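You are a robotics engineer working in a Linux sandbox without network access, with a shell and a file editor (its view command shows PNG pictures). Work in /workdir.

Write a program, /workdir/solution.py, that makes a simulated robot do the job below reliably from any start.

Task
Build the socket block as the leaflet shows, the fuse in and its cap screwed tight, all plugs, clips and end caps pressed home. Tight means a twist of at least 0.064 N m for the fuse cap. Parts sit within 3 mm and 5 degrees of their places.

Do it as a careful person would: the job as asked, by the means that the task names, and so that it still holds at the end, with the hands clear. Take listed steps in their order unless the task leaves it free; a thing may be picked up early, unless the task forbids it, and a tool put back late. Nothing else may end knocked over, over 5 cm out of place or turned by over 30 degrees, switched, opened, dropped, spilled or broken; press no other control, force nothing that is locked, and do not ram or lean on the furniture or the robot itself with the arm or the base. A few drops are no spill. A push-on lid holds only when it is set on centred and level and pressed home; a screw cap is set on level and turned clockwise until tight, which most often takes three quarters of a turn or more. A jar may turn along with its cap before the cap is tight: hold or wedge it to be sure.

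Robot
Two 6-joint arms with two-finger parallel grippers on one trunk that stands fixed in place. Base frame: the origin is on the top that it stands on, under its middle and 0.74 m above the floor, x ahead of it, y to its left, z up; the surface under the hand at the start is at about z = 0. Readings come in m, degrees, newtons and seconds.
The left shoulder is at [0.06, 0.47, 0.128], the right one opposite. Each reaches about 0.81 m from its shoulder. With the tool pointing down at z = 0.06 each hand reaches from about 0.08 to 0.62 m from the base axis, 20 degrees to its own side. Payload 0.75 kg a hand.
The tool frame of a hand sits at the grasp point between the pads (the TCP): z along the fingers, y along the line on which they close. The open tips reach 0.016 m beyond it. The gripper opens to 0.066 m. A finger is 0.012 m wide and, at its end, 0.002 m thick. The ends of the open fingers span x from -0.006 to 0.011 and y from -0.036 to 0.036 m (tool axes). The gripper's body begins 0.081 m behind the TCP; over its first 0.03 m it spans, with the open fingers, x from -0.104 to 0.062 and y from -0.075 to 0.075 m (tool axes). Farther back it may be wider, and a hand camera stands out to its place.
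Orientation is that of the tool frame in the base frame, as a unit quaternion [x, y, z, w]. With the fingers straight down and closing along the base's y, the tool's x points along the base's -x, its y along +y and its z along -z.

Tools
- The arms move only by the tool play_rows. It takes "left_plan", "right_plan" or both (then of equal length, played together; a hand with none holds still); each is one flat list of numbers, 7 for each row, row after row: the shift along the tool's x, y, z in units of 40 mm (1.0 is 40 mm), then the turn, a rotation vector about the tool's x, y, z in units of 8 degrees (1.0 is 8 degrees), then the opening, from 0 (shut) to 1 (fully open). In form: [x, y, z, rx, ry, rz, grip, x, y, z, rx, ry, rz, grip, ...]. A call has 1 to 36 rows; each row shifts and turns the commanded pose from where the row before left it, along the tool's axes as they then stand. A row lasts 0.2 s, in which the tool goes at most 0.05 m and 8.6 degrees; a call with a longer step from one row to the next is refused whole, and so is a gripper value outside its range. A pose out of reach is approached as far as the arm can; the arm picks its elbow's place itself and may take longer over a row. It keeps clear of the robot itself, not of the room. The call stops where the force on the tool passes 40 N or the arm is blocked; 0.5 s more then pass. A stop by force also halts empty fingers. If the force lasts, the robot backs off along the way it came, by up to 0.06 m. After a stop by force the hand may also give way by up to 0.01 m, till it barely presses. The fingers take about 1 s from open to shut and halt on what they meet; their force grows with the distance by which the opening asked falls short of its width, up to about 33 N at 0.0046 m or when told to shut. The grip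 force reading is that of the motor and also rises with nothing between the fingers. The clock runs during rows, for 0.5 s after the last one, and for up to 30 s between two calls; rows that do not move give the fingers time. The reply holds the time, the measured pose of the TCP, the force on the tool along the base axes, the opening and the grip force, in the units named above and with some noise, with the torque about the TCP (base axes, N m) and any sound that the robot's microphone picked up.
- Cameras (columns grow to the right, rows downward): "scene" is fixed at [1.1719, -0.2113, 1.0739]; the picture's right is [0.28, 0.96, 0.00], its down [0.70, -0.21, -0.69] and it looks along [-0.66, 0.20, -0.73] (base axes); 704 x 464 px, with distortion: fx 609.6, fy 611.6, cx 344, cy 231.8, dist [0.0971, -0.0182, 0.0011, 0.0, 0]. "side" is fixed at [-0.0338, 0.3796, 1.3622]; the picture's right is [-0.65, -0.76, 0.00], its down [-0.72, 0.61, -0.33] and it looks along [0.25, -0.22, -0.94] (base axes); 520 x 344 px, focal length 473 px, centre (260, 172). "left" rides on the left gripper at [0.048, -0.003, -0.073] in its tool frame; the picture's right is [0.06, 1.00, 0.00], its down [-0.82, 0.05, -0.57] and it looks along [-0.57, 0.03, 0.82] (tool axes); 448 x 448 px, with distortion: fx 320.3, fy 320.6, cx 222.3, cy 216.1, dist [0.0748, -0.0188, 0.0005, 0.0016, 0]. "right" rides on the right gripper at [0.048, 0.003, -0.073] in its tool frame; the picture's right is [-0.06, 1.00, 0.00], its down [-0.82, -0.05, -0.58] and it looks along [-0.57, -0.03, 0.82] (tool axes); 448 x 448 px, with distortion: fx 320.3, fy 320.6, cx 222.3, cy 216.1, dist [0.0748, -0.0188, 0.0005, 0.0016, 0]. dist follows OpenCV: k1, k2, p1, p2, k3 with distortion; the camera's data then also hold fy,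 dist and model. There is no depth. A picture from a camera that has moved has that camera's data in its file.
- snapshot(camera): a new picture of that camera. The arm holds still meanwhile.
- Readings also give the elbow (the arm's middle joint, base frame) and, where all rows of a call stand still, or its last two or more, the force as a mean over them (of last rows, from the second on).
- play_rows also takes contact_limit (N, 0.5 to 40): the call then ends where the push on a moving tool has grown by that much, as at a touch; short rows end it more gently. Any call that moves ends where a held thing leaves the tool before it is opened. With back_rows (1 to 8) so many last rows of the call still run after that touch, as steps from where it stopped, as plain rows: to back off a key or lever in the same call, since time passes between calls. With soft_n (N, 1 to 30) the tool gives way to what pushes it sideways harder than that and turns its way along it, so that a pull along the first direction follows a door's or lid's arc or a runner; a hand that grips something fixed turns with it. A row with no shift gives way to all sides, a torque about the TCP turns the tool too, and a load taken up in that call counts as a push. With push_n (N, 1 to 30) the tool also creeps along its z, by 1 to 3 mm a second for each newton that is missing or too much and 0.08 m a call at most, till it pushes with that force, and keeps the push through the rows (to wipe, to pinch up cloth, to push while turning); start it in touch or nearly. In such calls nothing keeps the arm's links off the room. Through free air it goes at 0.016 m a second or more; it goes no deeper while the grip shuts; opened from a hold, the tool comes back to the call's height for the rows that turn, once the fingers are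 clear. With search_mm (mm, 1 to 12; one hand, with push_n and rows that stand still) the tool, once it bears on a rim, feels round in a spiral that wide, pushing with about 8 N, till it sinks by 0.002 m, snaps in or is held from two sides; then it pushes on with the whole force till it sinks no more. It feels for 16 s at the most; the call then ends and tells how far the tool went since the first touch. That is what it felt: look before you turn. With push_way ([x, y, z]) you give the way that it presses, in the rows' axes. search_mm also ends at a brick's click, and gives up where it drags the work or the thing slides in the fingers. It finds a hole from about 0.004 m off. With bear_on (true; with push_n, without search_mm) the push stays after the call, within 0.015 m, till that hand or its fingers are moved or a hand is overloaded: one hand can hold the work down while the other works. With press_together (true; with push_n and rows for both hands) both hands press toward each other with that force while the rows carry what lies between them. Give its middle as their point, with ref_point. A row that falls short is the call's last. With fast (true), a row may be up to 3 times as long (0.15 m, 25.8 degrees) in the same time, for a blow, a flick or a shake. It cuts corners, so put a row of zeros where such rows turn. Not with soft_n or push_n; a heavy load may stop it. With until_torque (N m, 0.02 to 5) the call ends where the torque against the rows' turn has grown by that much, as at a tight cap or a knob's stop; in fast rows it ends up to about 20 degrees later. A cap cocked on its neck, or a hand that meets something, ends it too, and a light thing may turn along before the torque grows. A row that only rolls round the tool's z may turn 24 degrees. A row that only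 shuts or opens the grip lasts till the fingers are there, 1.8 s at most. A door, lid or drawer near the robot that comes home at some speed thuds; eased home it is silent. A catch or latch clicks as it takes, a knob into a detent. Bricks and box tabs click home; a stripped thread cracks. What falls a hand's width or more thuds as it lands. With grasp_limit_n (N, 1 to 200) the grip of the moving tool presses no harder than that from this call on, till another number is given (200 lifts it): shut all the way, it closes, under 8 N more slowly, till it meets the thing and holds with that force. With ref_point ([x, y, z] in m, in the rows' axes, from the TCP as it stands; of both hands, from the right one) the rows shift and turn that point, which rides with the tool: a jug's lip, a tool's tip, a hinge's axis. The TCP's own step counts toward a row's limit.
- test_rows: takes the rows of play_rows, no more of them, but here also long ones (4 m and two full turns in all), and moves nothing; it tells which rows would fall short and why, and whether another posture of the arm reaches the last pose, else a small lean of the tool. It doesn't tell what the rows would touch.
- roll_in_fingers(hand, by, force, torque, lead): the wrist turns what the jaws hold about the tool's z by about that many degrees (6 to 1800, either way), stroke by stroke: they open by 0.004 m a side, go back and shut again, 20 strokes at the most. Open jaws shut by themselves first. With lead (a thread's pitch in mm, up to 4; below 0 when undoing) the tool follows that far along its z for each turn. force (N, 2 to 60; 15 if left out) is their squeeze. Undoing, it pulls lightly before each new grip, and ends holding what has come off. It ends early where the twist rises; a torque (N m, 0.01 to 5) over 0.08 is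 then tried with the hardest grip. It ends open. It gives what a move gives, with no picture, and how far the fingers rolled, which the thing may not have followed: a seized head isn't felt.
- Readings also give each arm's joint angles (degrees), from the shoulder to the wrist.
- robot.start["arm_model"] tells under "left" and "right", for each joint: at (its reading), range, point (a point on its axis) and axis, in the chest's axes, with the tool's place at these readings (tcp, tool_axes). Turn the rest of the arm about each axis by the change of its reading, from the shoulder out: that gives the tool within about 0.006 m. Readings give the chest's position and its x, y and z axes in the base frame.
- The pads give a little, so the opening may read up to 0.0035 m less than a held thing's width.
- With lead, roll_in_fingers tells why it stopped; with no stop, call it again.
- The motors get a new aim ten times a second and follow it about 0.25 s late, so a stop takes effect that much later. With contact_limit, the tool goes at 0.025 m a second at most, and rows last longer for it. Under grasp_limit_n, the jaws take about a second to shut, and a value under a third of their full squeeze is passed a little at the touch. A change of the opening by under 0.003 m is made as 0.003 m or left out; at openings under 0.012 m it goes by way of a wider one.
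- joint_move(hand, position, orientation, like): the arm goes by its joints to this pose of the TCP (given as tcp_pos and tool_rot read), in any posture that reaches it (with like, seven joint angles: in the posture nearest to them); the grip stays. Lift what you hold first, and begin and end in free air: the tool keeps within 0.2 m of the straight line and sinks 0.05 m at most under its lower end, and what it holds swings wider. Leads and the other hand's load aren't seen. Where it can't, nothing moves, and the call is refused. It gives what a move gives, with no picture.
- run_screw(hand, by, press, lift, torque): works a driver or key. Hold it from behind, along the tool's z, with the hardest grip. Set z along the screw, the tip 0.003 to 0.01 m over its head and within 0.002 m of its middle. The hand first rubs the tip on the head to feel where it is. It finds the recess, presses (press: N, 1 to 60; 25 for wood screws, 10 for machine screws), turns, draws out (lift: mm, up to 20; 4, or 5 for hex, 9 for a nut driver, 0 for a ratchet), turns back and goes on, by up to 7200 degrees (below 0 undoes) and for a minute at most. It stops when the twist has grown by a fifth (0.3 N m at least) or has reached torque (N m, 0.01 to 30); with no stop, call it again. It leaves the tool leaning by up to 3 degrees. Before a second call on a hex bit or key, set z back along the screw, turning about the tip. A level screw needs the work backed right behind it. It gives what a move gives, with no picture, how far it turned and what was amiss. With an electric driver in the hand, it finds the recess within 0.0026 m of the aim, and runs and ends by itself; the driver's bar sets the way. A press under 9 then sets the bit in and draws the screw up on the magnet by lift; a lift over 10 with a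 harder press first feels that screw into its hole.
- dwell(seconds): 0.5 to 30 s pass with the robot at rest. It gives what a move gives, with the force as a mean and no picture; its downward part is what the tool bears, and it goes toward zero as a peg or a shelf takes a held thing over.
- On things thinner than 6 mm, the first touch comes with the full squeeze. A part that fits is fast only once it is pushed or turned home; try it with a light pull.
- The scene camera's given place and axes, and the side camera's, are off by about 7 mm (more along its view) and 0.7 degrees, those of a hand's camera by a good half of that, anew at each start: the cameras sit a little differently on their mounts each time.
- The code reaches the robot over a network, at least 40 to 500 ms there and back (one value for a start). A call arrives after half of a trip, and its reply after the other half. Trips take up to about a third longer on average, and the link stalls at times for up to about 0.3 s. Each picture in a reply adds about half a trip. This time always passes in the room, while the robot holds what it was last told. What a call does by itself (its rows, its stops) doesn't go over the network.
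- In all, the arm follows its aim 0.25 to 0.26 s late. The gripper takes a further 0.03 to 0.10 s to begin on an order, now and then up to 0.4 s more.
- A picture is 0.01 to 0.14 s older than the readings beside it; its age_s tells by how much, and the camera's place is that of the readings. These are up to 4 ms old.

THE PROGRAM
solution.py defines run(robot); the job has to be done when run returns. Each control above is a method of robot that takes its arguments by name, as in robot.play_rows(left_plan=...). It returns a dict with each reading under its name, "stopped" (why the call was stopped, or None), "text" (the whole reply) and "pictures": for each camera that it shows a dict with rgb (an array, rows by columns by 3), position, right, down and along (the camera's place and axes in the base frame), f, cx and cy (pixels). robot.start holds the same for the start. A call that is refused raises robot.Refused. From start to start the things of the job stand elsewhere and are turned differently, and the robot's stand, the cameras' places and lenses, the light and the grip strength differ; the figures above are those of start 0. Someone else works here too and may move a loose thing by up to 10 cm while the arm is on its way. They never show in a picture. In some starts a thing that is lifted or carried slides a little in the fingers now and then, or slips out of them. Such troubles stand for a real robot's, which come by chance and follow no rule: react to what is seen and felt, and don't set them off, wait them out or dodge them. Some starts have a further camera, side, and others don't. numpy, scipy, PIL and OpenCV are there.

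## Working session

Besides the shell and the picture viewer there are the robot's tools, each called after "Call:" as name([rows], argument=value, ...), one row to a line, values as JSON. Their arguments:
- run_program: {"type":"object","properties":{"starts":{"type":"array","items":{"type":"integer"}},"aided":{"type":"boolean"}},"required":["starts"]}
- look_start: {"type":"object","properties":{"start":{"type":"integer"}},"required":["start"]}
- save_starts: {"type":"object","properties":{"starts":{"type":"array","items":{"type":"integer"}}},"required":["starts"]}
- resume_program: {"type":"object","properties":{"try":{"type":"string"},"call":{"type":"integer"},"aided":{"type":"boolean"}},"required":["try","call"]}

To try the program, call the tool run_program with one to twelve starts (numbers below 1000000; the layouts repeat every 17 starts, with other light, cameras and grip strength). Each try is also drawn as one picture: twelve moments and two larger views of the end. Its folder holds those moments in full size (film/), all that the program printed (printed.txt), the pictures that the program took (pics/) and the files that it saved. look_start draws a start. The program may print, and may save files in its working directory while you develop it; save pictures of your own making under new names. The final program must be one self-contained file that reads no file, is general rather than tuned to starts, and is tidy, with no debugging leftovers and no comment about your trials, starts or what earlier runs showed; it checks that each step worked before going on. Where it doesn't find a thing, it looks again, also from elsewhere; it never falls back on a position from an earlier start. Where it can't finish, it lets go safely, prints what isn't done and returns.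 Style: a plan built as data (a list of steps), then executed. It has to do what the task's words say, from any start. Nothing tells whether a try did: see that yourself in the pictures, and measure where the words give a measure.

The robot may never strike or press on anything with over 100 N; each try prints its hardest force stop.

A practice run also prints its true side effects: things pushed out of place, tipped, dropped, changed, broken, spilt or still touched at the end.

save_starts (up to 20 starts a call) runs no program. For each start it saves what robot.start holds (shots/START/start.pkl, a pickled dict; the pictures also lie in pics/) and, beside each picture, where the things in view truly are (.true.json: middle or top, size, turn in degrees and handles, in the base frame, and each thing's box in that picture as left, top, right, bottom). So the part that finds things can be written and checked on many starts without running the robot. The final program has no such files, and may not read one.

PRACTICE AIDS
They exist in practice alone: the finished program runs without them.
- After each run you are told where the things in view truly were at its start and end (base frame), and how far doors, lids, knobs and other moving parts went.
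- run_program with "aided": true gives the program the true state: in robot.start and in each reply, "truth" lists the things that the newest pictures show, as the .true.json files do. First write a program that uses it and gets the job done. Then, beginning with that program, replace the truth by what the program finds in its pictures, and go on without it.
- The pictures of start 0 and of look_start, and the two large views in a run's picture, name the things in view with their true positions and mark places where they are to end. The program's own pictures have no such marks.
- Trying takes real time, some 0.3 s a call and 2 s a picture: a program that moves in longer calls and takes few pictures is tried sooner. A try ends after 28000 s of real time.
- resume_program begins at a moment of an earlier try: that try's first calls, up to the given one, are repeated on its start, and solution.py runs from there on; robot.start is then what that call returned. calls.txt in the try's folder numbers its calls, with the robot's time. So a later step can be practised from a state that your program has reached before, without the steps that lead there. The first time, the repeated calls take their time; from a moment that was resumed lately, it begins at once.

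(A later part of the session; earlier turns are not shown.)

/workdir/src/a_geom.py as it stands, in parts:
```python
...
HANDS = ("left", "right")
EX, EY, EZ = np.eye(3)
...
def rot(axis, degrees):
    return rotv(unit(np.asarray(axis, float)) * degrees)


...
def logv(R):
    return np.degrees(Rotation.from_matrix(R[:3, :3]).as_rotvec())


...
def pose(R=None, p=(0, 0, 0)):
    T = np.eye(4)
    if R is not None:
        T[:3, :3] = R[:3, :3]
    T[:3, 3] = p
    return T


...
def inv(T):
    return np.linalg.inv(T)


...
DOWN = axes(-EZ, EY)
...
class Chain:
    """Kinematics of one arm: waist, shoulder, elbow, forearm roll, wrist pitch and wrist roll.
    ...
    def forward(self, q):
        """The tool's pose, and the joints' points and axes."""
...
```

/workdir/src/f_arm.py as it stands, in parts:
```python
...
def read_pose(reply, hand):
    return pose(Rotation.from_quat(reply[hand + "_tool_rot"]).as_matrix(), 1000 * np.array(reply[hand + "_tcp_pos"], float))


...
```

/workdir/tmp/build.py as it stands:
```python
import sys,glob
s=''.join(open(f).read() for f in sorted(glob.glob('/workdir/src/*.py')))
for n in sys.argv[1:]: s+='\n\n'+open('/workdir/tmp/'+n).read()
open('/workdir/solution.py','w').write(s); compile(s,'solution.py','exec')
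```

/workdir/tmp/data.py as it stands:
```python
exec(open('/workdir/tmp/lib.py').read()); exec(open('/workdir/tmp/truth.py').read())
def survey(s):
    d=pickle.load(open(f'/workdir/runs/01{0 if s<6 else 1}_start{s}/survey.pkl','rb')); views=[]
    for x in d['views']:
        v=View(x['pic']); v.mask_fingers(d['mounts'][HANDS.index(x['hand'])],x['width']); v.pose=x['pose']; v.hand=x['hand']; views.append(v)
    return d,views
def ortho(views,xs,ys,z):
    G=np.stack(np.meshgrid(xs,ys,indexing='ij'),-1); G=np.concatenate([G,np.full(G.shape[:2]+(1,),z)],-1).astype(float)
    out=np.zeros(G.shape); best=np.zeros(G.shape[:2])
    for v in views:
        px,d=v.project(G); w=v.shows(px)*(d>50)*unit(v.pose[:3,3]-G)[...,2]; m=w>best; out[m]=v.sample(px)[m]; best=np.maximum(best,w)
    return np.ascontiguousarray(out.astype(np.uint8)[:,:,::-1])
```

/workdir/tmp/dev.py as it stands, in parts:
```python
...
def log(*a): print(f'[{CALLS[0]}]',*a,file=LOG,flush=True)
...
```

```bash
cd /workdir && ls runs/ && ls runs/018_start3 | head -150 | tr '\n' ' ' && cut -c1-230 runs/018_start3/log.txt | sed -n '18,200p'
```

```text
002_start0
003_start0
004_start0
005_start0
006_start0
007_start1
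008_start2
009_start0
010_start0
010_start1
010_start2
010_start3
010_start4
010_start5
011_start10
011_start11
011_start12
011_start13
011_start14
011_start15
011_start16
011_start6
011_start7
011_start8
011_start9
012_start3
013_start3
014_start3
015_start3
016_start3
017_start3
018_start3
018_start7
calls.txt film film.png log.txt pics printed.txt s0.pkl s1.pkl s2.pkl s_.pkl solution.py trace.pkl v0051_0_confirm.jpg v0051_1_confirm.jpg v0053_2_before.jpg v0062_3_inspect.jpg v0064_4_inspect.jpg v0078_5_confirm.jpg v0078_6_confirm.jpg v0080_7_before.jpg v0086_8_inspect.jpg v0088_9_inspect.jpg v0090_0_pass.jpg v0101_1_inspect.jpg v0105_2_inspect.jpg v0105_3_inspect.jpg v0117_4_inspect.jpg v0117_5_inspect.jpg v0124_6_measure.jpg v0124_7_measure.jpg v0130_8_confirm.jpg v0130_9_confirm.jpg v0133_0_before.jpg v0144_1_inspect.jpg v0146_2_inspect.jpg v0179_3_measure.jpg v0179_4_measure.jpg v0181_5_before.jpg v0200_6_measure.jpg v0200_7_measure.jpg v0205_8_confirm.jpg v0205_9_confirm.jpg v0207_0_before.jpg v0215_1_inspect.jpg v0217_2_inspect.jpg v0232_3_confirm.jpg v0232_4_confirm.jpg v0235_5_before.jpg v0251_6_confirm.jpg v0251_7_confirm.jpg v0254_8_before.jpg v0271_0_confirm.jpg v0271_9_confirm.jpg v0274_1_before.jpg v0291_2_confirm.jpg v0291_3_confirm.jpg v0293_4_before.jpg [47] found fuse cap [ 166.32 -317.37   19.39]
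[47] found fuse [  60. -375.   28.]
[47] saved s_
[47] === step 0 end cap t 80.5 18:32:19
[51] confirm end cap [-0.31  0.11 -0.03 -0.   -0.   -0.22] <fill 0.81 edges 0.83/175 q 2.48 lead 68>
[51] plan end cap 10.3 [('pick', 'left', 0), ('put', 'left', 0), ('pick', 'right', 0), ('pass', 'right', 37), ('fit', 'left', 0)]
[53] before grasp end cap [ 0.25 -0.1   0.29 -0.08  0.04 -0.17] <fill 0.83 edges 0.85/121 q 2.53 lead 0> <cam 0.79/559 ok 1.0>
[59] at grasp end cap [-0.67 -0.66  0.33 -0.18 -0.12  0.29] sweep 4.199999999999999 width 65.9
[60] closed 56.8 of 57.6 [-0.56 -0.56 -0.25 -0.08 -0.06  0.29]
[62] inspect 1 end cap [-2.04  0.08 -0.54  0.03 -0.97 -0.15] share 0.82 of 150 [-69, -89, 0, -34, -85, -22, -71, -2, -2, -33] width 56.8 <cam 0.69/437 ok 0.4>
[62] plan end cap 7.0 [('put', 'left', 1), ('pick', 'right', 1), ('pass', 'right', 37), ('fit', 'left', 0)]
[64] inspect 1 end cap [-0.   -0.06  0.17  0.1   1.63 -0.17] share 0.91 of 150 [0, -63, -69, -3, -94, -61, -41, -3, -50, -41] width 56.8 <cam 0.81/326 ok 1.2>
[71] lowered end cap [-0.16 -0.02  0.66 -0.23  0.03 -0.14]
[78] confirm end cap [ 0.07 -0.17  0.05 -0.    0.    0.19] <fill 0.78 edges 0.85/159 q 2.47 lead 46>
[78] plan end cap 5.7 [('pick', 'right', 0), ('pass', 'right', 37), ('fit', 'left', 0)]
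[80] before grasp end cap [-0.01 -0.01  0.14 -0.2   0.36 -0.1 ] <fill 0.84 edges 0.85/127 q 2.54 lead 0> <cam 0.76/406 ok 0.7>
[83] at grasp end cap [ 0.49  0.27  0.34  0.05 -0.2  -0.01] sweep 4.199999999999999 width 65.9
[84] closed 56.8 of 57.6 [ 0.4  -0.02  1.76  0.17 -0.09 -0.02]
[86] inspect 1 end cap [ 0.09  0.06 -0.07 -0.09  0.33  0.14] share 0.86 of 157 [0, -63, -73, -3, -87, -62, -41, -3, -41, -40] width 56.8 <cam 0.98/231 ok 0.8>
[86] plan end cap 4.0 [('pass', 'right', 37), ('fit', 'left', 0)]
[88] inspect 1 end cap [ 0.17 -0.25  0.13 -0.25 -2.23 -0.04] share 0.73 of 155 [0, -46, -26, -2, -74, -68, -9, -24, -45, -20] width 56.8 <cam 0.91/98 ok 0.4>
[90] hand over end cap [-0.85 -1.03 -0.55 -0.24 -0.05 -0.11] share 0.93 of 62 <cam 0.91/210 ok 0.8> [0.93, 0.43, 0.93, 0.49, 0.88]
[96] at grasp end cap [ 0.31 -0.47 -0.14 -0.08 -0.17  0.21] sweep 4.5 width 27.0
[97] closed 17.0 of 18.0 [ 0.35  0.24 -1.49  0.21  0.13  0.1 ]
[101] inspect 1 end cap [-1.93 -0.07 -1.44 -0.05 -1.87 -0.33] share 0.81 of 63 [-7, -7, -1, -7, -13, -1, -7, -2, -9, 0] width 17.0 <cam 0.91/346 ok 1.4>
[101] plan end cap 0.0 [('fit', 'left', 2)]
[105] inspect 2 end cap [-0.2   0.06  0.08 -0.11  1.09 -0.02] share 0.78 of 106 [0, 0, 0, -3, -27, -1, -8, -2, -2, -7] width 17.0 <cam 0.80/229 ok 0.5> <cam 0.76/326 ok 0.4>
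[109]   hover [0. 0.] [-0.44 -0.01  2.07 -0.09 -0.03 -0.13]
[110]   feel 0 [-0.24 -0.11 -0.06  0.25  0.19  0.1 ] [-1.3, 0.0, 2.8] 
[111]   feel 2 [-0.59 -0.34 -0.17  0.01  0.43 -0.02] [2.2, -3.3, 2.3] 
[112]   feel 4 [-0.2   0.15 -1.71 -0.1   0.2  -0.02] [4.0, -5.0, 2.7] 
[113]   feel 7 [-1.07  0.77 -5.12  0.37  0.31  0.21] [0.7, -1.0, 5.8] 
[114]   push 9 [ -0.22 160.61  47.97] [4.3, -3.5, 14.4] snap
[115] pressed end cap True [-1.02  0.6   2.3   0.49  0.31  0.21]
[117] inspect 2 end cap [-0.18 -0.24  0.2   0.11 -0.28  0.  ] share 0.77 of 104 [0, -8, 0, -4, -14, -4, -21, -4, -2, -4] width 16.8 <cam 0.56/233 ok 1.4> <cam 0.67/272 ok 0.4>
[117] seen [-0.71  0.61  1.89  0.32 -0.01  0.19]
[124] measure end cap [-0.22 -0.08 -0.95 -0.23  0.25 -0.22] <fill 0.65 edges 0.92/107 q 2.48 lead 0> at [ -0.93 160.53  34.84] 90.0
[124] RESULT end cap True [-0.93  0.53  0.94  0.08  0.24 -0.03]
[124] saved s0
[124] === step 1 switch module t 233.5 18:33:33
[130] confirm switch module [ 0.46 -0.8   0.09 -0.02 -0.01 -0.1 ] <fill 0.24 edges 0.85/296 q 1.95 lead 100>
[130] plan switch module 3.6 [('pick', 'right', 15), ('fit', 'right', 15)]
[133] before grasp switch module [-0.12  0.19  0.1  -0.53  0.12 -0.08] <fill 0.25 edges 0.79/190 q 1.82 lead 0> <cam 0.89/182 ok 0.8>
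[141] at grasp switch module [-0.55  0.57 -0.92  0.02  0.25 -0.06] sweep 7.0 width 55.8
[142] closed 41.4 of 41.6 [-0.35  0.25 -0.81  0.09  0.15 -0.07]
[144] inspect 1 switch module [ 1.17 -0.13  0.49  0.22 -0.23  0.05] share 0.82 of 218 [-25, 0, -94, -3, -74, -106, -19, -96, -87, -85] width 41.4 <cam 0.90/67 ok 0.5>
[144] plan switch module 2.1 [('fit', 'right', 15)]
[146] inspect 1 switch module [-0.05  0.06 -0.1  -0.11 -0.08 -0.07] share 0.85 of 218 [0, -88, -47, -4, -100, -98, -46, -5, -76, -82] width 41.4 <cam 0.88/291 ok 1.0>
[152] lowered switch module [-0.21 -0.44  0.42 -0.19  0.03  0.05]
[153]   slide to -180 0 [ 0.54  1.24  0.67  0.21  0.14 -0.1 ] [-5.6, -7.4, 2.2]
[154]   slide to -164 0 [ 1.93 -8.62  0.66 -1.18  0.64 -0.72] [-15.1, -28.7, 10.1]
[155]   slide to -180 0 [ 4.06 -0.73  0.53 -0.34 -0.3   0.18] [7.7, 8.3, -1.6]
[156]   slide to -164 0 [ 4.77 -8.65  0.38 -1.04  0.51 -0.98] [-11.8, -27.9, 12.4]
[157]   slide to -180 1 [ 3.37 -0.2   0.52 -0.42  0.13  0.08] [7.6, 8.4, -2.3]
[158]   slide to -164 1 [ 3.12 -8.2   0.24 -1.35  0.66 -0.79] [-16.7, -32.0, 14.1]
[159]   slide to -180 -1 [ 0.86 -1.23  0.74 -0.18 -0.27  0.02] [7.5, 8.4, -1.6]
[160]   slide to -164 -1 [ 0.07  2.26  0.31  0.25  0.21 -0.07] [-7.2, -8.6, 3.4]
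[161]   slide to -139.7 0.0 [0.26 2.69 0.28 0.31 0.29 0.06] [-7.5, -10.2, 3.9]
[162]   slide to -114.9 0.0 [ 0.32 -0.91  0.2   0.02  0.34  0.35] [-7.2, -11.1, 2.3]
[163]   slide to -93.8 0.0 [ 0.21 -0.76  0.25  0.06  0.26  0.38] [-5.9, -10.0, 4.8]
[164]   slide to -72.5 0.0 [0.02 1.33 0.43 0.27 0.2  0.34] [-6.2, -11.6, 3.0]
[165]   slide to -49.1 0.0 [-0.1   1.83  0.32 -0.27 -0.11  0.46] [-6.3, -12.6, 0.4]
[166]   slide to -25.4 0.0 [-0.28  2.26  0.28 -0.16  0.08  0.38] [-7.4, -12.5, 1.1]
[167]   slide to -1.1 0.0 [-0.18  2.23  0.14 -0.13  0.15  0.47] [-7.3, -13.9, 2.4]
[168]   slide to 23.0 0.0 [-0.71  2.82  0.41  0.05 -0.07  0.45] [-6.9, -15.8, 1.4]
[169]   slide to 47.9 0.0 [-0.65  0.4   0.62 -0.25 -0.13  0.4 ] [-2.8, -8.0, 3.5]
[170]   slide to 70.2 0.0 [-0.87  2.21  0.57 -0.16 -0.3   0.54] [-8.5, -21.4, -0.3]
[171]   slide to 85.6 0.0 [-0.84  1.56  0.43  0.1  -0.31  0.44] [-9.1, -21.1, 1.7]
[179] measure switch module [ 0.26 -1.5   0.06 -0.01 -0.03 -0.78] <fill 0.40 edges 0.83/305 q 2.05 lead 0> at [-0.61 86.1  37.97] -90.3
[179] direct 1.2019246 left
[181] before grasp switch module [ 0.07 -0.25 -0.65 -0.27 -0.05  0.04] <fill 0.55 edges 0.77/209 q 2.08 lead 0> <cam 0.83/519 ok 2.6>
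[189] at grasp switch module [-0.6  -0.26  0.1  -0.11 -0.03  0.08] sweep 7.0 width 55.8
[190] closed 41.3 of 41.6 [-0.38  1.75 -1.03  0.46  0.05  0.08]
[191]   slide to 107.8 0.0 [ 0.47 -0.18 -0.27  0.27 -0.22 -0.1 ] [6.2, -11.1, -0.3]
[192]   slide to 128.0 0.0 [ 0.58 -0.22 -0.2  -0.1   0.03 -0.36] [5.3, -11.4, -0.4]
[193]   slide to 129.7 0.0 [ 0.49 -0.76 -0.15 -0.26 -0.29 -0.36] [2.9, -18.7, 0.7]
[200] measure switch module [ 0.01 -1.19  0.51  0.08  0.01  0.4 ] <fill 0.48 edges 0.78/312 q 2.04 lead 0> at [  0.78 127.36  37.73] -90.0
[200] RESULT switch module [ 0.78  1.36 -0.27 -0.26 -0.2   0.04]
[200] saved s1
[200] === step 2 white outlet t 361.5 18:34:51
[205] confirm white outlet [-0.09 -0.14 -0.   -0.01  0.   -0.14] <fill 0.82 edges 0.86/290 q 2.55 lead 73>
[205] plan white outlet 4.2 [('pick', 'left', 0), ('put', 'left', 0), ('pick', 'right', 0), ('fit', 'right', 0)]
[207] before grasp white outlet [ 0.    0.    0.04 -0.13  0.14  0.28] <fill 0.83 edges 0.82/176 q 2.46 lead 0> <cam 0.95/81 ok 0.7>
[212] at grasp white outlet [-0.02  0.62  0.16  0.13  0.01  0.15] sweep 7.0 width 56.3
[213] closed 45.0 of 41.6 [0.08 0.62 0.06 0.13 0.01 0.15]
[215] inspect 1 white outlet [-0.43  1.76 -0.35  0.35  1.21  0.03] share 0.65 of 216 [-42, -58, -52, -2, -64, -75, -44, 0, -8, -81] width 45.0 <cam 0.94/63 ok 0.6>
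[215] plan white outlet 4.2 [('put', 'left', 1), ('pick', 'right', 0), ('fit', 'right', 0)]
[217] inspect 1 white outlet [-0.06 -1.61  5.83 -0.67  0.6  -0.34] share 0.70 of 207 [-77, -52, -93, -51, -25, -106, 0, -81, -86, -77] width 41.0 <cam 0.94/83 ok 0.4>
[226] lowered white outlet [23.22  4.51  8.95 -1.35 -0.47  6.1 ]
[232] confirm white outlet [  0.89   1.23  -4.35   0.04 -13.5   -1.52] <fill 0.85 edges 0.86/289 q 2.57 lead 67>
[232] plan white outlet 2.5 [('pick', 'right', 14), ('fit', 'right', 0)]
[235] before grasp white outlet [-0.03 -0.1  -0.28 -0.13 -0.27  0.06] <fill 0.38 edges 0.80/139 q 1.99 lead 0> <cam 0.70/486 ok 1.1>
[245] at grasp white outlet [-43.21  18.92 -18.97  -1.33   0.32   5.7 ] sweep 3.2 width 48.3
[246] TROUBLE the right hand did not get the white outlet
[251] confirm white outlet [-6.79  4.63 -0.72  1.17  1.08 -4.55] <fill 0.79 edges 0.85/304 q 2.49 lead 66>
[251] plan white outlet 4.6 [('pick', 'right', 12), ('put', 'right', 0), ('pick', 'right', 0), ('fit', 'right', 0)]
[254] before grasp white outlet [ 0.22  0.06  0.02 -0.02  0.04 -0.1 ] <fill 0.94 edges 0.77/61 q 2.49 lead 0> <cam 0.76/365 ok 0.9>
[264] at grasp white outlet [-42.5   16.39 -22.7   -1.39   0.23   5.58] sweep 7.0 width 63.4
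[265] TROUBLE the right hand did not get the white outlet
[271] confirm white outlet [-0.02 -0.03 -0.19  0.09  0.05  0.03] <fill 0.80 edges 0.82/307 q 2.45 lead 69>
[271] plan white outlet 5.0 [('pick', 'right', 3), ('put', 'right', 15), ('pick', 'right', 0), ('fit', 'right', 0)]
[274] before grasp white outlet [ 0.19 -0.38 -0.04 -0.05  0.15 -0.01] <fill 0.74 edges 0.85/84 q 2.44 lead 0> <cam 0.76/411 ok 0.4>
[284] at grasp white outlet [-46.45  18.23 -19.12  -1.38   0.41   5.85] sweep 7.0 width 63.4
[285] TROUBLE the right hand did not get the white outlet
[291] confirm white outlet [-0.   -0.1  -0.2  -0.53 -0.08 -0.09] <fill 0.80 edges 0.82/311 q 2.43 lead 69>
[291] plan white outlet 5.1 [('pick', 'left', 3), ('put', 'left', 15), ('pick', 'right', 0), ('fit', 'right', 0)]
[293] before grasp white outlet [0.38 0.3  0.64 0.27 0.66 0.39] <fill 0.78 edges 0.86/172 q 2.50 lead 0> <cam 0.85/45 ok 0.2>
[303] at grasp white outlet [-15.08 -10.12   5.53   2.1    0.7   -5.89] sweep 7.0 width 63.0
[304] TROUBLE the left hand did not get the white outlet
[305] saved s2
[305] FAILED white outlet
[306] end; robot time 563.5 cpu 56
```

```bash
cd /workdir && sed -n '218,246p' runs/018_start3/calls.txt | cut -c1-260; python3 tmp/tr.py runs/018_start3 216 246 | cut -c1-220; cat tmp/tr.py; cat tmp/m.py; cat tmp/p1.py; cat tmp/lib.py
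```

```text
218 401.6 s play_rows
219 402.6 s play_rows
220 403.6 s play_rows
221 404.6 s play_rows
222 405.6 s play_rows
223 406.6 s play_rows
224 407.8 s play_rows
225 408.9 s play_rows
226 410.1 s play_rows
227 412.0 s play_rows
228 413.6 s play_rows
229 418.7 s play_rows
230 418.8 s snapshot
231 426.8 s play_rows
232 426.9 s snapshot
233 432.2 s play_rows
234 435.4 s play_rows
235 435.5 s snapshot
236 437.0 s play_rows
237 438.0 s play_rows
238 439.0 s play_rows
239 440.0 s play_rows
240 441.0 s play_rows
241 441.9 s play_rows
242 444.1 s play_rows
243 445.1 s play_rows
244 446.3 s play_rows
245 447.4 s play_rows
246 449.0 s play_rows
import pickle,sys,numpy as np
np.set_printoptions(precision=2,suppress=True,linewidth=200)
T=pickle.load(open(f'/workdir/runs/{sys.argv[1]}/trace.pkl','rb')); a,b=int(sys.argv[2]),int(sys.argv[3])
for r in T:
    if a<=r['call']<=b: print(r['call'],r['hand'][0],r['t'],'q',r['q'],'cmd-q',r['cmd']-r['q'] if 'cmd' in r else '','F',r['F'],'w',round(r['w'],1),r['g'],(r['stopped'] or '')[:60])
import sys,cv2,glob,numpy as np
fs=[f for a in sys.argv[3:] for f in sorted(glob.glob(a))]; nc=int(sys.argv[1]); sz=int(sys.argv[2])
ims=[cv2.resize(cv2.imread(f),(sz,sz),interpolation=cv2.INTER_AREA) for f in fs]
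for i,f in zip(ims,fs): cv2.putText(i,f.split('/')[-1][:-4],(4,14),0,0.45,(255,0,255),1)
while len(ims)%nc: ims.append(ims[0]*0)
cv2.imwrite('/workdir/tmp/a.png',np.vstack([np.hstack(ims[i:i+nc]) for i in range(0,len(ims),nc)]))
exec(open("/workdir/tmp/data.py").read())
res={**pickle.load(open('tmp/seedA.pkl','rb')),**pickle.load(open('tmp/seedB.pkl','rb'))}
def offline(s):
    d=pickle.load(open(f'/workdir/runs/01{0 if s<6 else 1}_start{s}/survey.pkl','rb'))
    class R: start=d['start']
    global find_base,find_mount
    find_base=lambda v:d['base']; find_mount=lambda v,g,w:Node(g)
    cell=Cell(R); cell.calibration.state=d['state']
    for a,m in zip(cell.arms,d['mounts']): a.mount=m
    for n,T,_,_ in res[s]: p=Part(n); p.T=T; cell.parts.append(p)
    p=Part('fuse'); p.T=shift(60,-375,28); cell.parts.append(p)
    return cell
def H(x,y,z,yaw=0): return shift(x,y,z)@turn(EZ,yaw)
STEPS=[('end cap',H(0,160,33.9,90))]+[(n,H(0,125-50*i,38,-90)) for i,n in enumerate(['switch module','white outlet','grey outlet','red outlet','charger module','data module'])]+[('end cap',H(0,-160,33.9,90)),('fuse',H(0,115,52)),('fuse cap',H(0,115,68)),('clip',H(47,75,27.9,90)),('clip',H(47,-75,27.9,90)),('outlet tester',H(0,75,79)),('plug timer',H(0,25,75)),('phone charger',H(0,-25,77)),('purple stick',H(0,-63,78)),('pink stick',H(0,-87,75)),('teal stick',H(0,-113,76.6)),('white stick',H(0,-137,80.7))]
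if __name__=='__main__':
  for s in map(int,sys.argv[1:]):
    cell=offline(s); line=[]; t=time.time()
    for n,home in STEPS:
        k=KINDS[n]; goal=H(0,-180,38,-90) if k.stands else shift(z=8)@home if n=='fuse' else home
        goals=[goal@turn(EZ,a)@pose(S) for S in k.same for a in (range(0,360,30) if k.is_round else (0,))]
        best=min(((Planner(cell,p,goals,k.tip+25,25).plan(),p) for p in cell.parts if p.name==n and not p.placed),key=lambda x:x[0][0])
        (c,moves),p=best; p.T=home; p.placed=True
        line.append(n.split()[0][:4]+(n.split()[-1][:1])+f'={c:.0f}:'+''.join({'pick':a.hand[0].upper(),'put':'_','pass':'>','fit':'!'}[w]+(f'{angle_between((T@G)[:3,2],-EZ):.0f}'.replace('0','',1) if False else (f'{angle_between((T@G)[:3,2],-EZ):.0f}' if w in('pick','fit') and angle_between((T@G)[:3,2],-EZ)>10 else '')) for w,a,G,T in moves))
    print(s,f'{time.time()-t:.0f}s',' '.join(line),flush=True)
import glob,pickle,json,time,sys,os
for f in sorted(glob.glob('/workdir/src/*.py')): exec(compile(open(f).read(),f,'exec'))
np.set_printoptions(precision=2,suppress=True,linewidth=170)
def draw(view,traces,scale=2,gamma=0.8,crop=None):
    im=(255*(np.clip(view.image,0,255)/255)**gamma).astype(np.uint8)[:,:,::-1]
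    im=cv2.resize(im,None,fx=scale,fy=scale,interpolation=cv2.INTER_CUBIC)
    for t in traces:
        for p,o,s in zip(t.pixels,t.offset,t.strength):
            c=(0,255,0) if s>0 and abs(o)<0.8 else (0,255,255) if s>0 and abs(o)<2 else (0,0,255)
            q=(p+0.5)*scale-0.5
            cv2.circle(im,(int(round(q[0]*8)),int(round(q[1]*8))),8 if scale>=2 else 5,c,-1,cv2.LINE_AA,3)
    if crop is not None:
        c,r=crop; im=cv2.getRectSubPix(im,(int(2*r*scale),int(2*r*scale)),(float(c[0]*scale),float(c[1]*scale)))
    return im
def mont(ims,nc,name='tmp/a.png',labels=None):
    ims=[np.ascontiguousarray(i) for i in ims]
    if labels is not None:
        for i,s in zip(ims,labels): cv2.putText(i,str(s),(4,16),0,0.5,(255,0,255),2)
    while len(ims)%nc: ims.append(ims[0]*0)
    cv2.imwrite('/workdir/'+name,np.vstack([np.hstack(ims[i:i+nc]) for i in range(0,len(ims),nc)]))
class Counted:
    """makes Shape.count repeatable for finite differences"""
    def __init__(s,build): s.build=build; s.counts=None
    def __call__(s,P,fresh=False):
        orig=Shape.count
        if fresh or s.counts is None:
            s.counts=[]
            def c(self,l): n=orig(self,l); s.counts.append(n); return n
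        else:
            it=iter(s.counts)
            def c(self,l): return next(it)
        Shape.count=c
        try: return s.build(P)
        finally: Shape.count=orig
def bundle(build,P,sig,terms,spans=(5,3,2),blockers=lambda v:(),verbose=True):
    """build(P)->{name:shape}; terms: (view,camnode,shape name,body node). Optimises P and the nodes."""
    B=Counted(build); names=[k for k in P if sig.get(k,sig['*'])>0]; P0=dict(P); P=dict(P)
    nodes=list({id(n):n for t in terms for n in (t[1],t[3]) if n.info is not None}.values())
    m=len(names); slot={id(n):np.arange(m+6*i,m+6*i+6) for i,n in enumerate(nodes)}; N=m+6*len(nodes)
    byview={}
    for t in terms: byview.setdefault(id(t[0]),[]).append(t)
    for span in spans:
        S=B(P,True); D={k:B({**P,k:P[k]+0.05}) for k in names}
        dep={n:[k for k in names if not(np.array_equal(D[k][n].p,S[n].p) and np.array_equal(D[k][n].radius,S[n].radius))] for n in S}
        data=[]
        for view,cam,n,body in terms:
            tr=Trace(view,cam.T,S[n],body.T,[(S[t[2]],t[3].T) for t in byview[id(view)] if t[3] is not body or t[2]!=n]+list(blockers(view))).search(span)
            if not len(tr.index): data.append(None); continue
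            miss,Jb,Jc=tr.equations(cam.T,body.T); eye=apply(inv(body.T),cam.T[:3,3]); gl=Jb[:,:3]@body.T[:3,:3]
            Js=[((D[k][n].facing(eye)[0][tr.index]-tr.local)*gl).sum(1)/0.05 for k in dep[n]]
            Js=[np.where(abs(j)>30,0,j) for j in Js]
            J=[np.array(Js).T.reshape(len(miss),-1)]; idx=[np.array([names.index(k) for k in dep[n]],int)]
            for nd,JJ in ((body,Jb),(cam,Jc)):
                if id(nd) in slot: J.append(JJ); idx.append(slot[id(nd)])
            data.append((tr,miss,np.hstack(J),np.concatenate(idx)))
        x=np.zeros(N)
        for sc in (0.7,0.4,0.3,0.3):
            H=np.zeros((N,N)); b=np.zeros(N)
            for i,k in enumerate(names): w=1/sig.get(k,sig['*'])**2; H[i,i]+=w; b[i]+=w*(P0[k]-P[k])
            for nd in nodes: s=slot[id(nd)]; H[np.ix_(s,s)]+=nd.info; b[s]+=nd.info@gap(nd.prior,nd.T)
            for d in data:
                if d is None: continue
                tr,miss,J,idx=d; r=miss+J@x[idx]; w=tr.weight*tr.strength/(1+(r/(sc*span))**2)**2
                H[np.ix_(idx,idx)]+=(J.T*w)@J; b[idx]-=J.T@(w*miss)
            x=np.linalg.solve(H,b)
        for i,k in enumerate(names): P[k]+=x[i]
        for nd in nodes: nd.T=moved(nd.T,x[slot[id(nd)]])
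        if verbose: print('span',span,'share',round(sum(d[0].support() for d in data if d)/sum(d[0].weight.sum() for d in data if d),3),flush=True)
    sd=np.sqrt(np.diag(np.linalg.inv(H)))
    if verbose: print(' '.join(f'{k}={P[k]:.2f}'+(f'(±{sd[i]:.1f})' if sd[i]>0.25 else '') for i,k in enumerate(names)))
    return P,[d[0] if d else None for d in data]
def tool_read(r,h): return pose(Rotation.from_quat(r[h+'_tool_rot']).as_matrix(),1000*np.array(r[h+'_tcp_pos']))
def use(n): exec(open(f'/workdir/tmp/{n}.py').read().split('\nif __name__')[0],globals())Traceback (most recent call last):
  File "/workdir/tmp/tr.py", line 3, in <module>
    T=pickle.load(open(f'/workdir/runs/{sys.argv[1]}/trace.pkl','rb')); a,b=int(sys.argv[2]),int(sys.argv[3])
                  ~~~~^^^^^^^^^^^^^^^^^^^^^^^^^^^^^^^^^^^^^^^^^^^^^^^
FileNotFoundError: [Errno 2] No such file or directory: '/workdir/runs/runs/018_start3/trace.pkl'
```

```bash
cd /workdir && python3 tmp/tr.py 018_start3 215 246 | cut -c1-200; python3 tmp/m.py 4 380 'runs/018_start3/v02[0-3]*.jpg'
```

```text
216 l 400.0 q [-76.59 -51.04  70.59   1.63  67.17   4.95] cmd-q [-2.84  1.3  -0.13 -0.83 -0.84  3.52] F [0.8, 0.6, 2.5] w 41.0 32.0 
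218 l 401.6 q [-76.35 -49.41  72.3    0.61  62.89   6.82] cmd-q [-3.19  1.64 -0.05 -1.43 -1.19  3.55] F [2.0, -0.9, 10.1] w 41.0 31.9 
219 l 402.6 q [-76.34 -49.36  72.27   0.19  62.2    7.17] cmd-q [-3.83  2.24 -0.97 -1.66 -0.9   3.86] F [-1.1, 12.0, 8.0] w 41.0 32.3 
220 l 403.6 q [-76.18 -49.26  72.11  -0.2   62.16   7.18] cmd-q [-4.21  2.75 -0.86 -1.88 -0.31  4.4 ] F [-1.2, 12.1, 14.1] w 41.0 32.3 
221 l 404.6 q [-76.18 -49.33  72.23  -0.23  61.94   7.02] cmd-q [-4.2   2.86 -0.35 -2.07  0.08  4.56] F [5.4, -7.9, 18.0] w 41.0 32.7 
222 l 405.6 q [-76.19 -49.4   72.37  -0.49  62.     7.2 ] cmd-q [-4.2   2.99 -0.95 -1.85  0.32  4.38] F [1.7, 5.1, 8.6] w 41.0 32.5 
223 l 406.6 q [-76.17 -49.17  71.96  -0.58  62.53   6.94] cmd-q [-4.22  2.82 -0.8  -1.76 -0.03  4.64] F [0.8, 8.1, 9.7] w 41.0 32.1 
224 l 407.8 q [-76.12 -49.55  72.72  -0.71  61.5    6.72] cmd-q [-4.26  3.48 -0.33 -1.64 -0.3   4.87] F [3.8, -3.6, 20.5] w 41.1 32.2 
225 l 408.9 q [-76.06 -49.27  72.26  -0.69  62.27   6.76] cmd-q [-4.32  3.42 -0.59 -1.53 -0.35  4.82] F [-0.8, 11.4, 15.2] w 41.1 32.5 
226 l 410.1 q [-76.17 -49.71  73.09  -0.44  61.17   6.47] cmd-q [-4.21  4.07 -0.46 -1.8   0.12  5.12] F [3.6, -3.3, 23.7] w 41.1 32.1 
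227 l 412.0 q [-76.11 -49.72  73.08  -0.64  61.23   6.7 ] cmd-q [-4.27  4.08 -0.45 -1.61  0.06  4.89] F [0.1, 0.0, 0.8] w 56.2 0.0 
228 l 413.6 q [-74.49 -57.41  76.6    0.18  61.84   2.17] cmd-q [-2.89  3.56 -7.73 -2.1   6.28  5.81] F [-0.4, -0.2, -5.3] w 56.2 0.1 
229 l 418.7 q [ -74.92  -54.09   62.53   -0.22   76.33 -152.36] cmd-q [-3.39  6.6  -9.29 -1.48  6.65  5.02] F [-1.4, 8.2, -1.6] w 56.2 0.0 
231 l 426.8 q [-72.43 -57.79  68.13  -0.07  74.14 100.12] cmd-q [ -3.63   7.21 -10.02  -1.26   6.66   5.22] F [-3.8, 11.6, -0.8] w 56.2 0.1 
233 l 432.2 q [-12.31 -98.24  91.86  -4.65  95.22   3.56] cmd-q [-10.75  10.4  -12.55   3.56   4.42  -2.52] F [7.3, -2.2, 4.6] w 56.2 0.1 
234 r 435.4 q [ 76.53 -55.21  68.14 -14.42  77.78  -6.8 ] cmd-q [ 6.52  4.59 -2.33 -1.4  -2.24 -1.17] F [-2.8, -11.5, -0.5] w 48.3 0.0 
236 r 437.0 q [ 76.43 -52.45  70.41 -15.59  72.38  -7.23] cmd-q [ 6.49  4.86 -2.39 -1.54 -2.68 -0.78] F [-2.8, -11.2, -0.4] w 48.3 0.1 
237 r 438.0 q [ 76.49 -52.46  70.31 -15.62  72.01  -7.69] cmd-q [ 7.05  5.51 -2.97 -1.75 -2.59 -0.46] F [-2.7, -11.7, -0.7] w 48.3 0.0 
238 r 439.0 q [ 76.64 -51.67  69.57 -16.19  71.91  -6.85] cmd-q [ 6.94  5.24 -2.86 -1.38 -2.55 -0.69] F [-2.7, -12.1, -1.0] w 48.3 0.0 
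239 r 440.0 q [ 76.64 -51.6   69.47 -15.86  71.35  -7.38] cmd-q [ 6.95  5.23 -3.2  -1.05 -1.99 -0.91] F [-1.9, -9.8, -0.3] w 48.3 0.1 
240 r 441.0 q [ 76.7  -51.49  69.26 -16.22  71.59  -7.17] cmd-q [ 6.88  5.19 -3.05 -1.23 -2.23 -1.08] F [-2.6, -11.1, -1.7] w 48.3 0.1 
241 r 441.9 q [ 76.47 -51.61  69.39 -15.52  71.46  -7.53] cmd-q [ 7.12  5.36 -3.24 -1.3  -2.1  -0.94] F [-1.8, -10.1, -2.5] w 48.3 0.0 
242 r 444.1 q [ 76.12 -50.27  70.92 -16.28  68.95  -6.91] cmd-q [ 6.91  5.6  -3.19 -1.52 -2.48 -0.85] F [-1.4, -11.7, 1.0] w 48.3 0.1 
243 r 445.1 q [ 75.95 -50.26  70.68 -16.14  68.86  -7.47] cmd-q [ 7.08  5.59 -3.23 -1.54 -2.39 -0.8 ] F [-1.7, -11.3, -1.3] w 48.3 0.1 
244 r 446.3 q [ 75.81 -50.27  70.73 -16.3   68.1   -6.96] cmd-q [ 7.22  5.6  -3.28 -1.55 -1.63 -0.79] F [1.1, 4.6, 3.1] w 48.3 0.0 
245 r 447.4 q [ 76.08 -50.26  71.17 -16.36  68.43  -6.98] cmd-q [ 6.95  5.6  -3.72 -1.31 -1.24 -1.18] F [-0.2, -0.1, 0.5] w 48.3 0.0 
246 r 449.0 q [ 71.46 -57.31  67.65 -15.67  76.66  -8.27] cmd-q [ 7.44  2.9  -2.15 -1.08 -2.35 -0.32] F [0.8, -0.5, -5.9] w 48.3 0.0 
```

View /workdir/tmp/a.png

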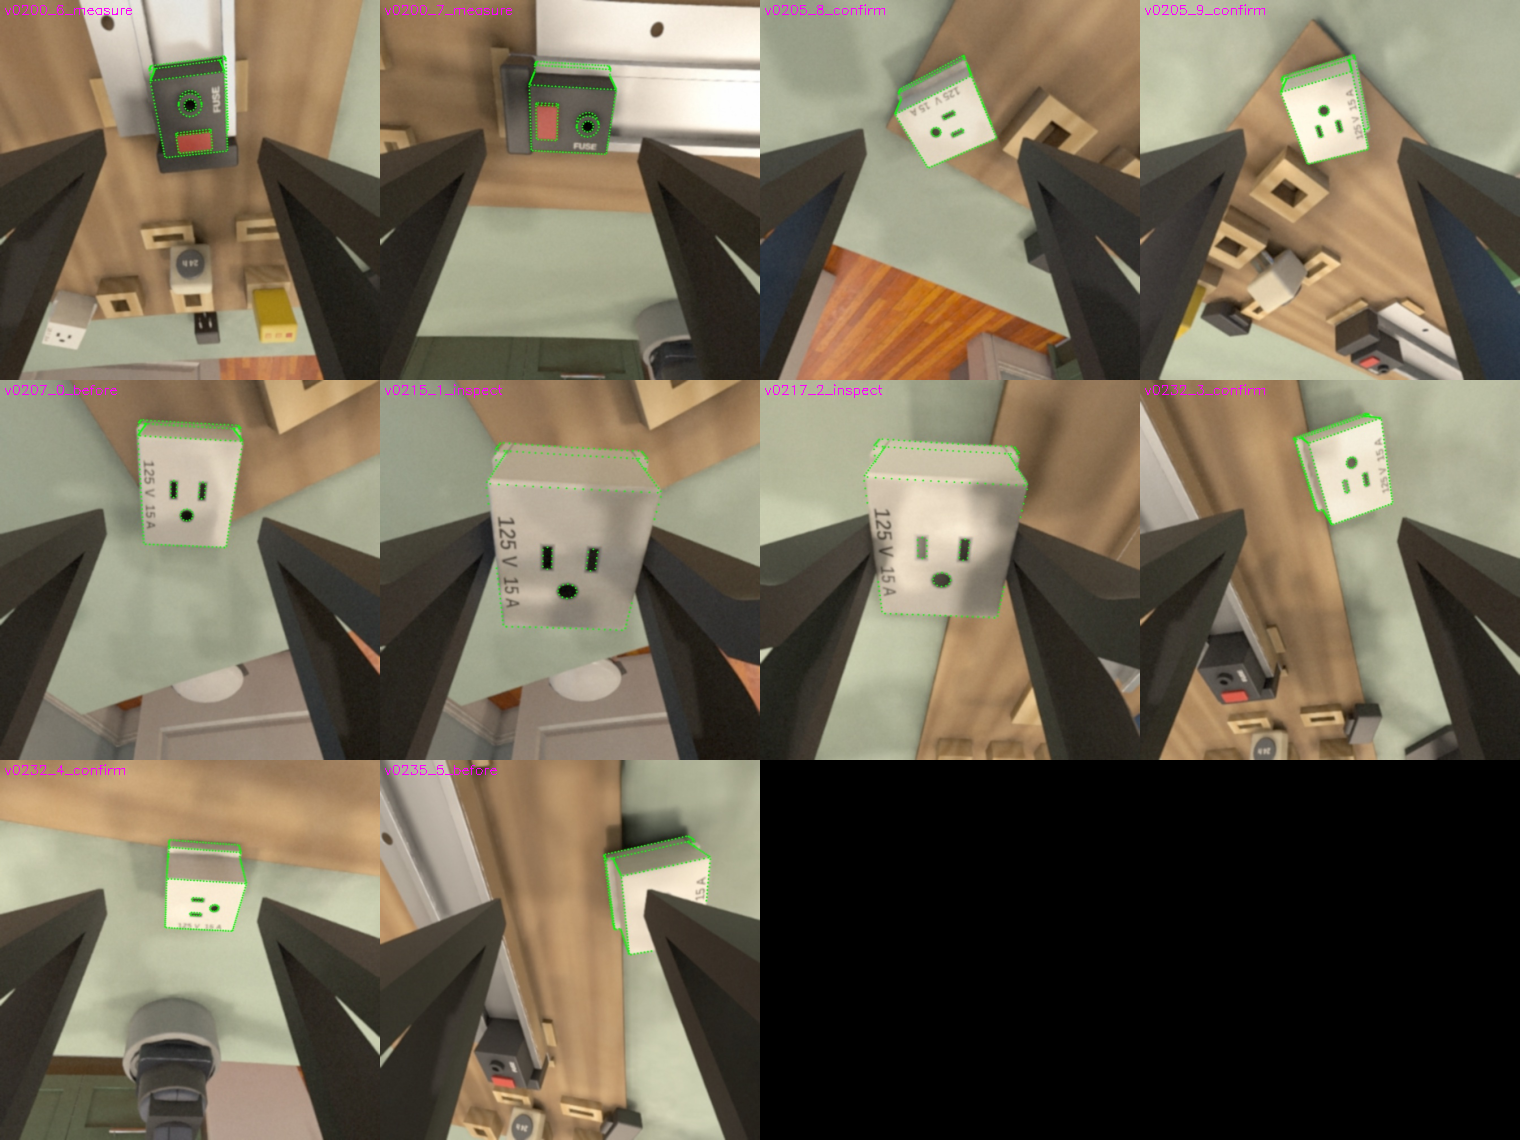

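```bash
cd /workdir
cat > tmp/x_k.py <<'E'
@guarded
def run(robot):
    st=robot.start
    chest=pose(np.array(st["chest axes"],float).T,1000*np.array(st["chest position"],float))
    ch={h:Chain(st['arm_model'][h],chest) for h in HANDS}
    cur={h:read_pose(st,h) for h in HANDS}
    def rows(A,Bs):
        out=[]
        for B in Bs:
            l=inv(A)@B; out+=[*l[:3,3]/40,*logv(l)/8,1.0]; A=B
        return [float(v) for v in out]
    def jm(h,T):
        r=robot.joint_move(hand=h,position=[float(v) for v in T[:3,3]/1000],orientation=[float(v) for v in Rotation.from_matrix(T[:3,:3]).as_quat()])
        cur[h]=T; return r
    jm('left',ch['left'].forward(np.array([-22.,-88,80,0,98,0]))[0])
    first=True
    for z in (40,150):
      for y in (0,-80,60):
        for yaw in (0,90,180,-90):
            R=rot(EZ,76+yaw)@DOWN
            xs=np.arange(260,80,-6)
            r=robot.test_rows(right_plan=rows(cur['right'],[pose(R,(x,y,z)) for x in xs]))
            log(z,y,yaw,{k:v for k,v in r.items() if k not in('text','pictures')} if first else r['text'][:400]); first=False
    R=rot(EZ,76)@DOWN
    jm('right',pose(R,(260,0,80)))
    r=robot.play_rows(right_plan=rows(cur['right'],[pose(R,(x,0,80)) for x in (240,220,200,180,160,140,120)]))
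    log(r['text']); log([k for k in r]); log(r['stopped'])
    r=robot.play_rows(right_plan=rows(pose(R,(120,0,80)),[pose(R,(x,0,80)) for x in (140,160,180,200)]))
    log(r['text'])
E
python3 tmp/build.py dev.py x_k.py
```

```text
(no output)
```

Call:
run_program(starts=[3])

```text
start 3: the program ran to its end; ended at 8 s after 28 calls; force stops 0; side effects: none; picture: runs/019_start3/film.png
truly, at the start (base frame, m): switch module middle [0.481, 0.005, 0.033], turned -112.0 degrees; white outlet module middle [0.495, 0.414, 0.03], turned 59.0 degrees; grey outlet module middle [0.482, -0.085, 0.03], turned -118.0 degrees; red outlet module middle [0.47, 0.075, 0.03], turned -90.0 degrees; charger module middle [0.429, -0.178, 0.03], turned 83.0 degrees; data module middle [0.501, 0.161, 0.03], turned -91.0 degrees; end cap middle [0.215, 0.316, 0.021], turned 180.0 degrees; end cap middle [0.348, 0.26, 0.019], turned 62.0 degrees; fuse cap middle [0.481, -0.282, 0.02], turned -4.0 degrees; cord clip middle [0.261, -0.401, 0.011], turned -91.0 degrees; cord clip middle [0.392, -0.297, 0.019], turned 131.0 degrees; outlet tester middle [0.255, 0.39, 0.044], turned 0.0 degrees; plug timer middle [0.335, 0.338, 0.033], turned 87.0 degrees; phone charger middle [0.33, 0.468, 0.019], turned -179.0 degrees; memory stick middle [0.24, -0.265, 0.042], turned 0.0 degrees; card reader middle [0.295, -0.265, 0.039], turned 0.0 degrees
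truly, at the end (base frame, m): switch module middle [0.481, 0.005, 0.033], turned -112.0 degrees; white outlet module middle [0.495, 0.414, 0.03], turned 59.0 degrees; grey outlet module middle [0.482, -0.085, 0.03], turned -118.0 degrees; red outlet module middle [0.47, 0.075, 0.03], turned -90.0 degrees; charger module middle [0.429, -0.178, 0.03], turned 83.0 degrees; data module middle [0.501, 0.161, 0.03], turned -91.0 degrees; end cap middle [0.215, 0.316, 0.021], turned 180.0 degrees; end cap middle [0.348, 0.26, 0.019], turned 62.0 degrees; fuse cap middle [0.481, -0.282, 0.02], turned -4.0 degrees; cord clip middle [0.261, -0.401, 0.011], turned -91.0 degrees; cord clip middle [0.392, -0.297, 0.019], turned 131.0 degrees; outlet tester middle [0.255, 0.39, 0.044], turned 0.0 degrees; plug timer middle [0.335, 0.338, 0.033], turned 87.0 degrees; phone charger middle [0.33, 0.468, 0.019], turned -179.0 degrees; memory stick middle [0.24, -0.265, 0.042], turned 0.0 degrees; card reader middle [0.295, -0.265, 0.039], turned 0.0 degrees
```

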